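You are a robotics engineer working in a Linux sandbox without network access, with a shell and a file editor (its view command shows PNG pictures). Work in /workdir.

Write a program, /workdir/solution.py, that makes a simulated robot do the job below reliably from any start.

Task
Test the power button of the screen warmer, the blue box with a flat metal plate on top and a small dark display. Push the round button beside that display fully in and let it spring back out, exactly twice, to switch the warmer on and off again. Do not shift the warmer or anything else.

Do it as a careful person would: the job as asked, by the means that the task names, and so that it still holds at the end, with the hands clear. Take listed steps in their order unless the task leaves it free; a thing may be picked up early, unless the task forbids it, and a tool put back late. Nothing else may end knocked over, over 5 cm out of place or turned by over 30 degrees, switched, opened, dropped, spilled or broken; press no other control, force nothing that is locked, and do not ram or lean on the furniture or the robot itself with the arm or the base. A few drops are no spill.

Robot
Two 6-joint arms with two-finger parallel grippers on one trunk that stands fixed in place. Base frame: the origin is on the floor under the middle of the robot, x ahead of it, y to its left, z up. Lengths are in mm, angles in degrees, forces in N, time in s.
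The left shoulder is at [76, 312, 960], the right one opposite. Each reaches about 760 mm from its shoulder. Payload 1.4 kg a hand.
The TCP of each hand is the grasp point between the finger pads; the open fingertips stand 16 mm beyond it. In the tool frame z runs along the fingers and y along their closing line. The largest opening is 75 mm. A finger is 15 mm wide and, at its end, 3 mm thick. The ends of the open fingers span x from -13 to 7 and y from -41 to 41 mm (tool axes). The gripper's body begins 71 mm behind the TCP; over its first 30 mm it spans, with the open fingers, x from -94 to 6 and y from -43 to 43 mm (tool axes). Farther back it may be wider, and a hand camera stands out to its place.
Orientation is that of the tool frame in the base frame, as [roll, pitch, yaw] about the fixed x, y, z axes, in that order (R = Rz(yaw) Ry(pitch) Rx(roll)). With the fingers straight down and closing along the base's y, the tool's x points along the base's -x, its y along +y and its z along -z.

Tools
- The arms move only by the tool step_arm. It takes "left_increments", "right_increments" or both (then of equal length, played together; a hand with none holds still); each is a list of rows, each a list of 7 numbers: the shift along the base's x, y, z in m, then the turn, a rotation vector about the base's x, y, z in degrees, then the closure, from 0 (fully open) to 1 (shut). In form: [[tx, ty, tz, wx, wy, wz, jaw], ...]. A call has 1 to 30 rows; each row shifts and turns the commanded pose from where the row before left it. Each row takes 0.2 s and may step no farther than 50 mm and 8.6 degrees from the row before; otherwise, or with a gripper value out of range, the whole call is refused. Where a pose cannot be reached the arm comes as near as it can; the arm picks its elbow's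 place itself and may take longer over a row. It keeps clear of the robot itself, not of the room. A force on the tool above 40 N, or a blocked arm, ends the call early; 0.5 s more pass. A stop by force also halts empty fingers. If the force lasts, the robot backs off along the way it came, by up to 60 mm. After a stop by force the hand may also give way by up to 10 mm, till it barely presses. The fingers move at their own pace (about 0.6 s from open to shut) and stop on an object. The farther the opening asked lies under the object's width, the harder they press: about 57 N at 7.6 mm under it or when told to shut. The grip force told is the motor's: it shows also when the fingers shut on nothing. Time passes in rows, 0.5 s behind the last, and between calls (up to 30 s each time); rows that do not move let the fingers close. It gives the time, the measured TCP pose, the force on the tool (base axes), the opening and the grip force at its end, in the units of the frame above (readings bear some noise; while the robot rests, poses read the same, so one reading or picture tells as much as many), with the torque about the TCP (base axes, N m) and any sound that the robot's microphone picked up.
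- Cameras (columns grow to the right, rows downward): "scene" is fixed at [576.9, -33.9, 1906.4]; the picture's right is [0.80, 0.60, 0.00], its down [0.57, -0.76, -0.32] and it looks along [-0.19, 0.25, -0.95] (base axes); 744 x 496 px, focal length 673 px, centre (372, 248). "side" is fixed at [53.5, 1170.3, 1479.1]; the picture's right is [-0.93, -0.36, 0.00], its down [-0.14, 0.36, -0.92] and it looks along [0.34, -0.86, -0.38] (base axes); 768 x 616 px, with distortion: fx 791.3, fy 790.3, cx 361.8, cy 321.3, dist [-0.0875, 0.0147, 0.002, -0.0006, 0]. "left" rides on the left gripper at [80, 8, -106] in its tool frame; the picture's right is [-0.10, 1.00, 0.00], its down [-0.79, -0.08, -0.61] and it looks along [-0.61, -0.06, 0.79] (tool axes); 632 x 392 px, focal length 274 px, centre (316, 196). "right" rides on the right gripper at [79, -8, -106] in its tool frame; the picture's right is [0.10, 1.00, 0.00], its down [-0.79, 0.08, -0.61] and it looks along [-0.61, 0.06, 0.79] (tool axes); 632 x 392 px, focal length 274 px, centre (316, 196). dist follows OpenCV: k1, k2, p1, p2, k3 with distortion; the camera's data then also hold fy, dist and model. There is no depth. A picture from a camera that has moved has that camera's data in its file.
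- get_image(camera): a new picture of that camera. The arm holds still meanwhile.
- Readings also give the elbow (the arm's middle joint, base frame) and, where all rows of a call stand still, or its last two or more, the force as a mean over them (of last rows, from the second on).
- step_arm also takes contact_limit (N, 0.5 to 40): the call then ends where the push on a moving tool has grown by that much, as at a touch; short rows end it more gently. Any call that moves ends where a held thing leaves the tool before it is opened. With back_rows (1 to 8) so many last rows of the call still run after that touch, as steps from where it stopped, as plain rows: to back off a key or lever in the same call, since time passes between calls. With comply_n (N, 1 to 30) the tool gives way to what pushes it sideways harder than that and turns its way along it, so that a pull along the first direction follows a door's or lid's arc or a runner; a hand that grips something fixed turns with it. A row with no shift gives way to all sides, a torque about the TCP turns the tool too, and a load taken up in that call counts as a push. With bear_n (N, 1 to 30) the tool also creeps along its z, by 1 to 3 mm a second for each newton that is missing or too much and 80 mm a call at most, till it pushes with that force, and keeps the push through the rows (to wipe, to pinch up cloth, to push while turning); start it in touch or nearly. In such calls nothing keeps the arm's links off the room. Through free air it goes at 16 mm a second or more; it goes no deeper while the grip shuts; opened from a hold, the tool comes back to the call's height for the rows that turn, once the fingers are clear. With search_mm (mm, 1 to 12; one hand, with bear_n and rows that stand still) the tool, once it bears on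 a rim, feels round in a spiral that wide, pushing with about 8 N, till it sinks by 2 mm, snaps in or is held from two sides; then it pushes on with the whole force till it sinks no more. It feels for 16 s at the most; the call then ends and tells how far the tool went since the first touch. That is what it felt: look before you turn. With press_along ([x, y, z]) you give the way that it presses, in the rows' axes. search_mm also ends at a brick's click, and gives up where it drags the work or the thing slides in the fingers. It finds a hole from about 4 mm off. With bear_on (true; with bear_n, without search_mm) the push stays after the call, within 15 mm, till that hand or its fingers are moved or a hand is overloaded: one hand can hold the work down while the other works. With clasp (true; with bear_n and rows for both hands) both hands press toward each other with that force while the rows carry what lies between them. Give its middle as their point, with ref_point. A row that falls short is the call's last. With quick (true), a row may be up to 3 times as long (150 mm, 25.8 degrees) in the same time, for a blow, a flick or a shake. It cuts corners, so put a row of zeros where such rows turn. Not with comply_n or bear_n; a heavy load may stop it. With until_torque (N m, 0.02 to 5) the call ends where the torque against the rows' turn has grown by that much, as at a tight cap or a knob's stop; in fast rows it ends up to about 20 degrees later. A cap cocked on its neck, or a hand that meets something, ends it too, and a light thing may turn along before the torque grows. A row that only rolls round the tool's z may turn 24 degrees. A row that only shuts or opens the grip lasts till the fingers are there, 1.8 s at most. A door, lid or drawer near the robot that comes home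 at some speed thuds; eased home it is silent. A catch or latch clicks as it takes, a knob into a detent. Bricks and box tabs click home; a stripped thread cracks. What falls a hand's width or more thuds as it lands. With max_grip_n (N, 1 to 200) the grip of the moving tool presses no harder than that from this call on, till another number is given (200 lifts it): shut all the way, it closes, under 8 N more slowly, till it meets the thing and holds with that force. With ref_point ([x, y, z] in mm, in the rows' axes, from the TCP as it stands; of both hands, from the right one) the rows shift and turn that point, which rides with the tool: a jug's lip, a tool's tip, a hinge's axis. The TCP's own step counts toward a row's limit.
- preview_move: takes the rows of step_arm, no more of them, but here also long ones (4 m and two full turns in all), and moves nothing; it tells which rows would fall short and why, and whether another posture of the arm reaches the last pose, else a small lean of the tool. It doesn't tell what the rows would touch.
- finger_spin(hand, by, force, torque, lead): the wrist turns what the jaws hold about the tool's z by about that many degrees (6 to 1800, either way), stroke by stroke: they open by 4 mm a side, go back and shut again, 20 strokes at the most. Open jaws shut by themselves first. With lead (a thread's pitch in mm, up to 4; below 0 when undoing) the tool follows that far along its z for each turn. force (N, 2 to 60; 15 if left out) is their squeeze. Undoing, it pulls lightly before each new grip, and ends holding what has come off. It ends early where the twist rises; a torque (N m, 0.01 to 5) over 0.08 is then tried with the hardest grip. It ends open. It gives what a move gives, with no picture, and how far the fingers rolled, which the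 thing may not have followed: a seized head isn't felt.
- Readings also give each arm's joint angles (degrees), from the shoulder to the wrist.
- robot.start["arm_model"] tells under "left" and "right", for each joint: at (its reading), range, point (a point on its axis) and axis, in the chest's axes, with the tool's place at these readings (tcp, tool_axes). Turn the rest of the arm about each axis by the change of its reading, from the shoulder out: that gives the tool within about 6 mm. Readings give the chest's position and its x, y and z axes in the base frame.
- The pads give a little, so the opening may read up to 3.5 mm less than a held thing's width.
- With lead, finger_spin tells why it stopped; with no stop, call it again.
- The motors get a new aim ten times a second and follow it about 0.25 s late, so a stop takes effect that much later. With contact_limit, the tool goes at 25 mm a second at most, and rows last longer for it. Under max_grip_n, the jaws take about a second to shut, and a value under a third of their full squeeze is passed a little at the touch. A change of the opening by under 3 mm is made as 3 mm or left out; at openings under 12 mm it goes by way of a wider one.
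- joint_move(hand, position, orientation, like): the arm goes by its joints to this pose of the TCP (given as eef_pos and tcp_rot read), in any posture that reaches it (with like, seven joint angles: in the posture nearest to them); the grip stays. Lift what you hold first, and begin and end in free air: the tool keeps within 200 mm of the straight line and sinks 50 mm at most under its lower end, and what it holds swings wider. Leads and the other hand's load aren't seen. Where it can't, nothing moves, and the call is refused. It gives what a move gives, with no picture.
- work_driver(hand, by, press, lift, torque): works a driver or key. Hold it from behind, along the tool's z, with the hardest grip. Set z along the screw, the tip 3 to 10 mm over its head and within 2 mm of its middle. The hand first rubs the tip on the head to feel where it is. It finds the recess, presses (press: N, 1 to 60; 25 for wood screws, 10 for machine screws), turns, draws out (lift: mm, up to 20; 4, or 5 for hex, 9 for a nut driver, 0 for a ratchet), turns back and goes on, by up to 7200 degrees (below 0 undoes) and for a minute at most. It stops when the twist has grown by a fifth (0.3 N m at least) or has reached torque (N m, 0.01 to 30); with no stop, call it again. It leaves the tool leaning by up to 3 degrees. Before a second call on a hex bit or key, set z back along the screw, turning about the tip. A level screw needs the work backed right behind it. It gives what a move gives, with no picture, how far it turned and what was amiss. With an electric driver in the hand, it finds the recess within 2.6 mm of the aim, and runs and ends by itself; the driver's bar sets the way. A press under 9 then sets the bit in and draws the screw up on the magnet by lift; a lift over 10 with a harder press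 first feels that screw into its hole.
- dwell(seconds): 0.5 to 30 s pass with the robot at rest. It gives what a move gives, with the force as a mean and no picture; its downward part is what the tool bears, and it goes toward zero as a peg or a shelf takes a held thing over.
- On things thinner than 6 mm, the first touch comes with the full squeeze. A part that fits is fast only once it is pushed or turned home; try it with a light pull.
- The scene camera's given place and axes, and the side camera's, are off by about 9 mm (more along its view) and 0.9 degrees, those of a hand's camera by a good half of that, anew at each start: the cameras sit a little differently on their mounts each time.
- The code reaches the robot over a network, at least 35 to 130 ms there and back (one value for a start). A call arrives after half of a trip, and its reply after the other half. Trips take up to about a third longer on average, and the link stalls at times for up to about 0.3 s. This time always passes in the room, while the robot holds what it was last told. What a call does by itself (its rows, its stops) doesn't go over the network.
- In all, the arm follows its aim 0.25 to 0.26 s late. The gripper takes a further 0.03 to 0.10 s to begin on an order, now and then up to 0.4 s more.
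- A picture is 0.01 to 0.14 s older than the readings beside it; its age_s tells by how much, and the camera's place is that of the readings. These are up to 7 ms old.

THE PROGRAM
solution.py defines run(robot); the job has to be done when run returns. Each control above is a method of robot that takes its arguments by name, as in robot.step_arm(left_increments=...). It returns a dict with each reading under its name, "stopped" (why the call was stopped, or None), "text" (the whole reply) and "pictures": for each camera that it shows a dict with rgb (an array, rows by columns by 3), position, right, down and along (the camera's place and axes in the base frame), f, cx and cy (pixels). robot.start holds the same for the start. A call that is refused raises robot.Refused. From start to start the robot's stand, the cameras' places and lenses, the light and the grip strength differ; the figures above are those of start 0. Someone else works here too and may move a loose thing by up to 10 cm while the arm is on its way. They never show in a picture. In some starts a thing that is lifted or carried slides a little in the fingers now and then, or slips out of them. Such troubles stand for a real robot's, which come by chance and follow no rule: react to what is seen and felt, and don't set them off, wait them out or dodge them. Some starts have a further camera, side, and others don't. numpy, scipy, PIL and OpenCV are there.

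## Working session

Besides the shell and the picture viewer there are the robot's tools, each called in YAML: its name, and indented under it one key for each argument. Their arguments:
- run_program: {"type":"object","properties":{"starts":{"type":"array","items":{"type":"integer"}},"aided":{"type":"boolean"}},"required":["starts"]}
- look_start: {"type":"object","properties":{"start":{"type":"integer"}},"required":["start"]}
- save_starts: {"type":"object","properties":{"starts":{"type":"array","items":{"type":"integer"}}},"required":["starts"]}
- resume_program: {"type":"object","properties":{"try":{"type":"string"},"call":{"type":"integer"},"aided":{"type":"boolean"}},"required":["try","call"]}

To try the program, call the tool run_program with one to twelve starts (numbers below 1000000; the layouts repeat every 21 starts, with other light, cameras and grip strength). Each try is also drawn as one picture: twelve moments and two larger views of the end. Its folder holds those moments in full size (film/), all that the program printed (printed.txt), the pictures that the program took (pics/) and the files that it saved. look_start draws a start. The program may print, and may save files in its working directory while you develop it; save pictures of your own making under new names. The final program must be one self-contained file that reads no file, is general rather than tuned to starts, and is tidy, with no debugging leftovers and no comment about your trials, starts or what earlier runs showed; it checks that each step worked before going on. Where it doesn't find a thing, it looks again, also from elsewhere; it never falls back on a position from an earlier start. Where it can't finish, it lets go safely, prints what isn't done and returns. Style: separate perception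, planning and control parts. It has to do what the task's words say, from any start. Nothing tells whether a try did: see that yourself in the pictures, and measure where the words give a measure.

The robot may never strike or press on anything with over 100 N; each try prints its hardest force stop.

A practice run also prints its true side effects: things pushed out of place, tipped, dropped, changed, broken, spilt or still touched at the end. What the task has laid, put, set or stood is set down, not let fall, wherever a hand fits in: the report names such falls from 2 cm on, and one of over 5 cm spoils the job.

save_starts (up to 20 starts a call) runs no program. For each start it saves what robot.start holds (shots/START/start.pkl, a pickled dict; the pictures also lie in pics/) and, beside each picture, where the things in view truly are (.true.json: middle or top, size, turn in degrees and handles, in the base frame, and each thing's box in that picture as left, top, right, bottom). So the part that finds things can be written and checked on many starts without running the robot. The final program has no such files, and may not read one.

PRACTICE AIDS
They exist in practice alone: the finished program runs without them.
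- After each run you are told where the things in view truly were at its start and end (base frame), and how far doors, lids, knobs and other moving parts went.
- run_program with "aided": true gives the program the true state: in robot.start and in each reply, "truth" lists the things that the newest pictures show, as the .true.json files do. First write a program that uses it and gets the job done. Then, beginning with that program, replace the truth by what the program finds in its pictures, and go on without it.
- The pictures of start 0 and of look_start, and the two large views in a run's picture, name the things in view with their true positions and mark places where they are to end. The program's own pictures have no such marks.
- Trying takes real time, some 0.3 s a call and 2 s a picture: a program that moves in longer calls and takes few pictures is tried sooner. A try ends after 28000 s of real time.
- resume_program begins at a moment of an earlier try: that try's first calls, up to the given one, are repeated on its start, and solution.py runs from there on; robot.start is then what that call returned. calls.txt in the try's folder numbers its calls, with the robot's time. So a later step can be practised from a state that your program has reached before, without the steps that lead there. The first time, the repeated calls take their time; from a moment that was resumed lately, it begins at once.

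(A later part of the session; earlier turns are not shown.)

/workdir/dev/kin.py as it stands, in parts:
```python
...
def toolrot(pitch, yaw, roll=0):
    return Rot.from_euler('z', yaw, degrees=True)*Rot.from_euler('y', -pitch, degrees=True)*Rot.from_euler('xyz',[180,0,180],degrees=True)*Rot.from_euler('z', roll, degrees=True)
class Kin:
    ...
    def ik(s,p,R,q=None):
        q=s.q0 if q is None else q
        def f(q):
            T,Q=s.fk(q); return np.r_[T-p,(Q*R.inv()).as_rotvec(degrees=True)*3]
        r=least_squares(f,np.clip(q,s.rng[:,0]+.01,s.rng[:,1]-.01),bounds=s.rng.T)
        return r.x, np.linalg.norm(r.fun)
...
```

View /workdir/pics/a.png

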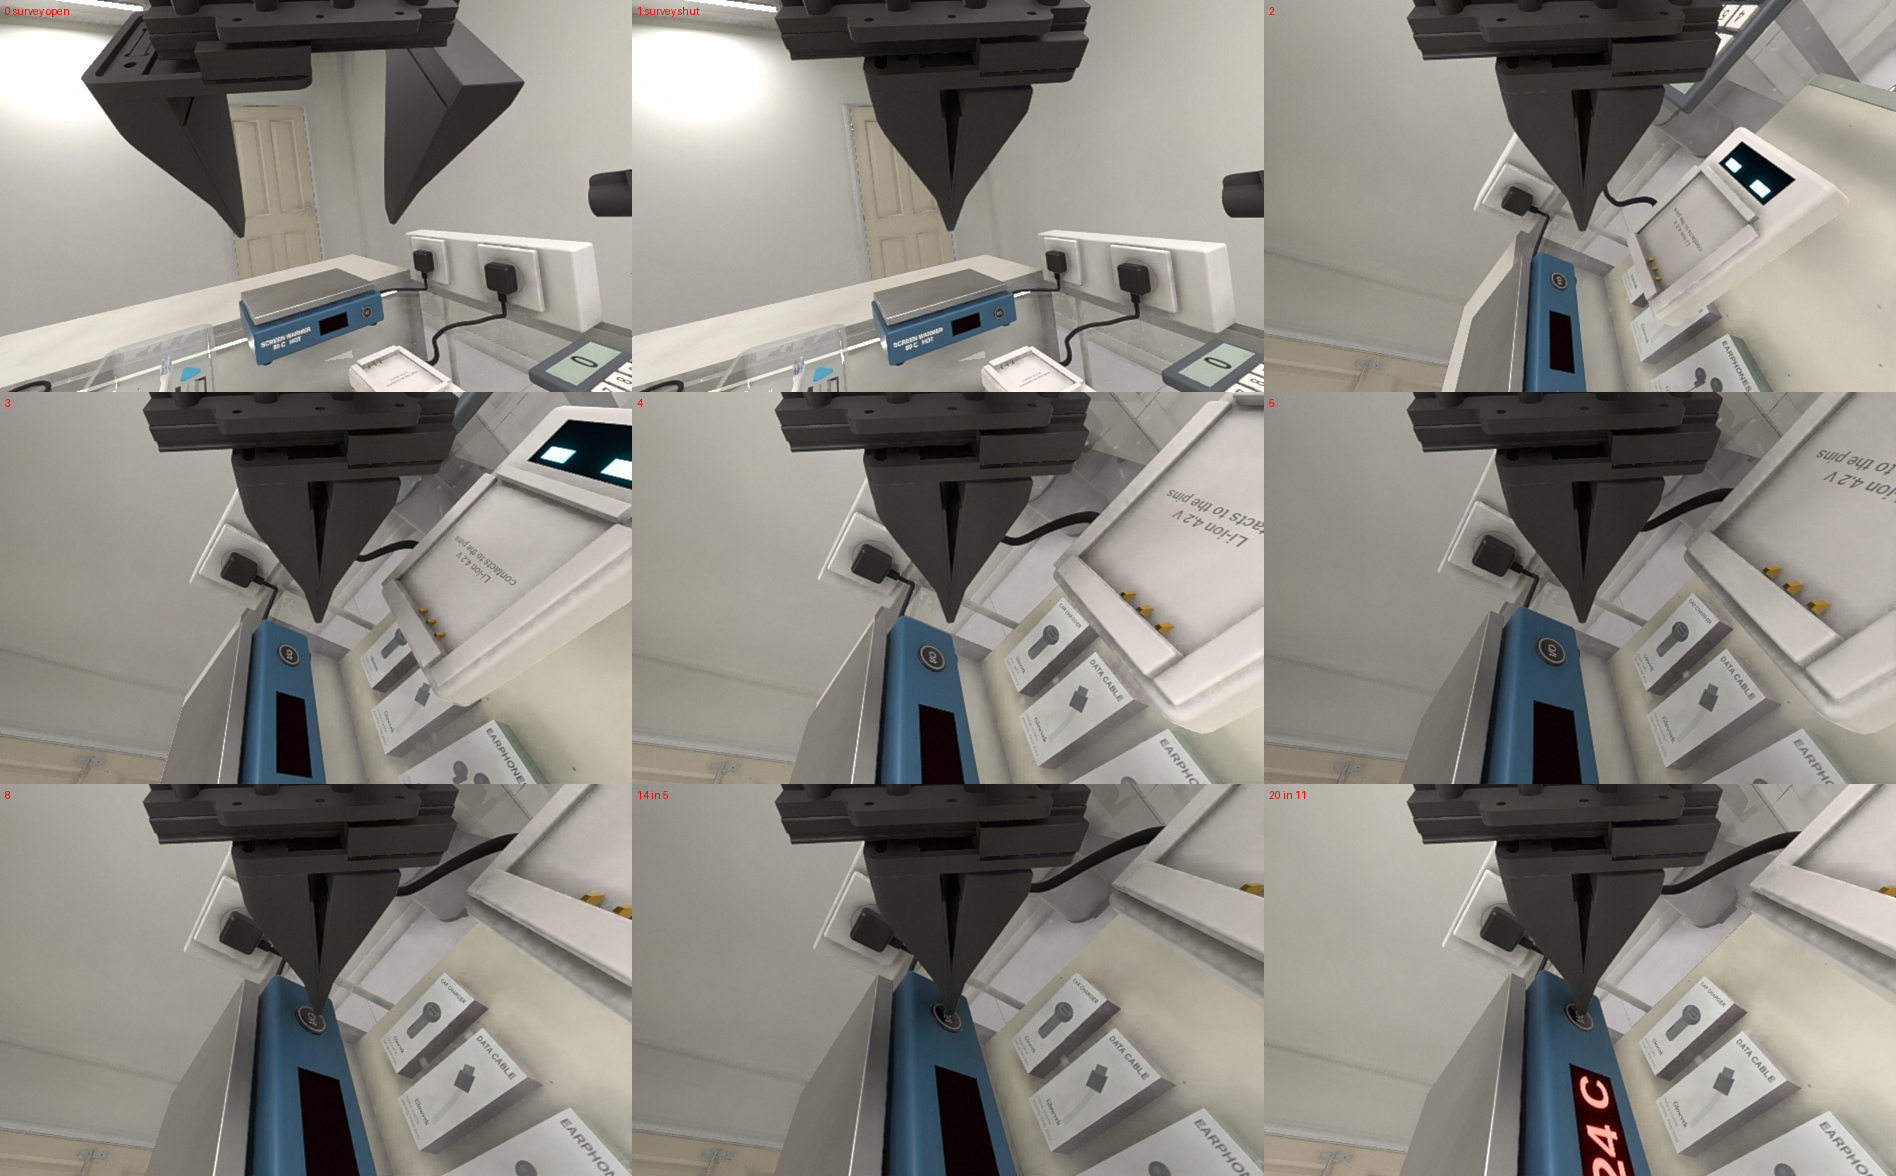

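```bash
cd /workdir; cat > dev/reach2.py <<'EOF'
import sys; sys.path.insert(0,'dev')
from kin import *
np.set_printoptions(suppress=True,precision=0,linewidth=200)
st=pickle.load(open('shots/0/start.pkl','rb'))
K=Kin(st,'left'); print(K.rng)
for att in [(55,-20,80),(55,-30,80),(58,-30,80),(50,-10,80)]:
    R=toolrot(*att); print(att,'cam',R.apply([80-6,8,-122]),'body low',min(R.apply([x-6,y,-87])[2] for x in(-94,6) for y in (-43,43)), 'rail low',min(R.apply([x-6,y,-87])[2] for x in(-25,6) for y in (-43,43)))
    for x in (600,670,700,730,770):
        row=[]
        for y in (-118,-68,-18,32,82,132,182):
            p=np.array([x+12,y,940])-R.apply([6,0,16])
            q,e=K.ik(p,R,np.array([24,46,72,10,92,-76.]))
            row.append(f'{e:5.1f}({q[2]:3.0f})')
        print('  ',x,*row)
EOF
python dev/reach2.py
cat > dev/casts.py <<'EOF'
import numpy as np, json
from PIL import Image
W=Image.new('RGB',(316*6,196*7))
for s in range(40):
    im=Image.open(f'shots/{s}/pics/000_left.png').convert('RGB'); W.paste(im.resize((316,196)),(316*(s%6),196*(s//6)))
W.save('pics/a.png')
EOF
python dev/casts.py
```

```text
[[-148.  173.]
 [ -88.  118.]
 [   2.  175.]
 [ -88.   88.]
 [   2.  178.]
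 [-118.  118.]]
(55, -20, 80) cam [-71. 105.  66.] body low 15.212736745742262 rail low 15.212736745742262
   600   0.0( 16)   0.0( 56)   0.0( 72)   0.0( 84)   0.0( 93)   0.0(100)   0.0(105)
   670  31.4( 14)  10.5( 14)   0.0( 39)   0.0( 58)   0.0( 70)   0.0( 78)   0.0( 83)
   700  47.1( 14)  26.0( 14)   7.5( 14)   0.0( 40)   0.0( 56)   0.0( 65)   0.0( 71)
   730  64.1( 14)  42.9( 14)  24.3( 14)   8.4( 14)   0.0( 33)   0.0( 49)   0.0( 57)
   770  88.8( 14)  67.5( 14)  48.8( 14)  32.8( 14)  19.5( 14)   9.0( 14)   1.3( 14)
(55, -30, 80) cam [-52. 116.  66.] body low 15.212736745742282 rail low 15.212736745742282
   600   0.0( 44)   0.0( 65)   0.0( 79)   0.0( 89)   0.0( 96)   0.0(102)   0.0(106)
   670  21.3( 14)   1.3( 14)   0.0( 49)   0.0( 64)   0.0( 73)   0.0( 80)   0.0( 84)
   700  37.6( 14)  17.4( 14)   0.1( 14)   0.0( 48)   0.0( 60)   0.0( 67)   0.0( 72)
   730  55.2( 14)  34.9( 14)  17.4( 14)   2.8( 14)   0.0( 40)   0.0( 51)   0.0( 57)
   770  80.9( 14)  60.3( 14)  42.5( 14)  27.7( 14)  15.9( 14)   7.0( 14)   1.2( 14)
(58, -30, 80) cam [-55. 117.  60.] body low 10.190909367338918 rail low 10.190909367338918
   600   0.0( 52)   0.0( 70)   0.0( 83)   0.0( 93)   0.0(100)   0.0(106)   0.0(109)
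   670  14.8( 14)   0.0( 34)   0.0( 56)   0.0( 69)   0.0( 78)   0.0( 84)   0.0( 88)
   700  31.4( 14)  10.8( 14)   0.0( 37)   0.0( 55)   0.0( 65)   0.0( 72)   0.0( 76)
   730  49.3( 14)  28.5( 14)  10.7( 14)   0.0( 31)   0.0( 49)   0.0( 58)   0.0( 63)
   770  75.5( 14)  54.5( 14)  36.3( 14)  21.2( 14)   9.2( 14)   0.2( 14)   0.0( 34)
(50, -10, 80) cam [-82.  90.  75.] body low 23.483042253102894 rail low 23.483042253102894
   600  23.9( 14)   2.8( 14)   0.0( 52)   0.0( 69)   0.0( 81)   0.0( 89)   0.0( 96)
   670  53.8( 14)  32.9( 14)  14.2( 14)   0.0( 28)   0.0( 52)   0.0( 64)   0.0( 72)
   700  68.6( 14)  47.7( 14)  29.0( 14)  12.5( 14)   0.0( 25)   0.0( 47)   0.0( 58)
   730  84.6( 14)  63.7( 14)  45.0( 14)  28.6( 14)  14.6( 14)   3.0( 14)   0.0( 36)
   770 108.0( 14)  87.0( 14)  68.2( 14)  51.9( 14)  38.0( 14)  26.5( 14)  17.6( 14)
```

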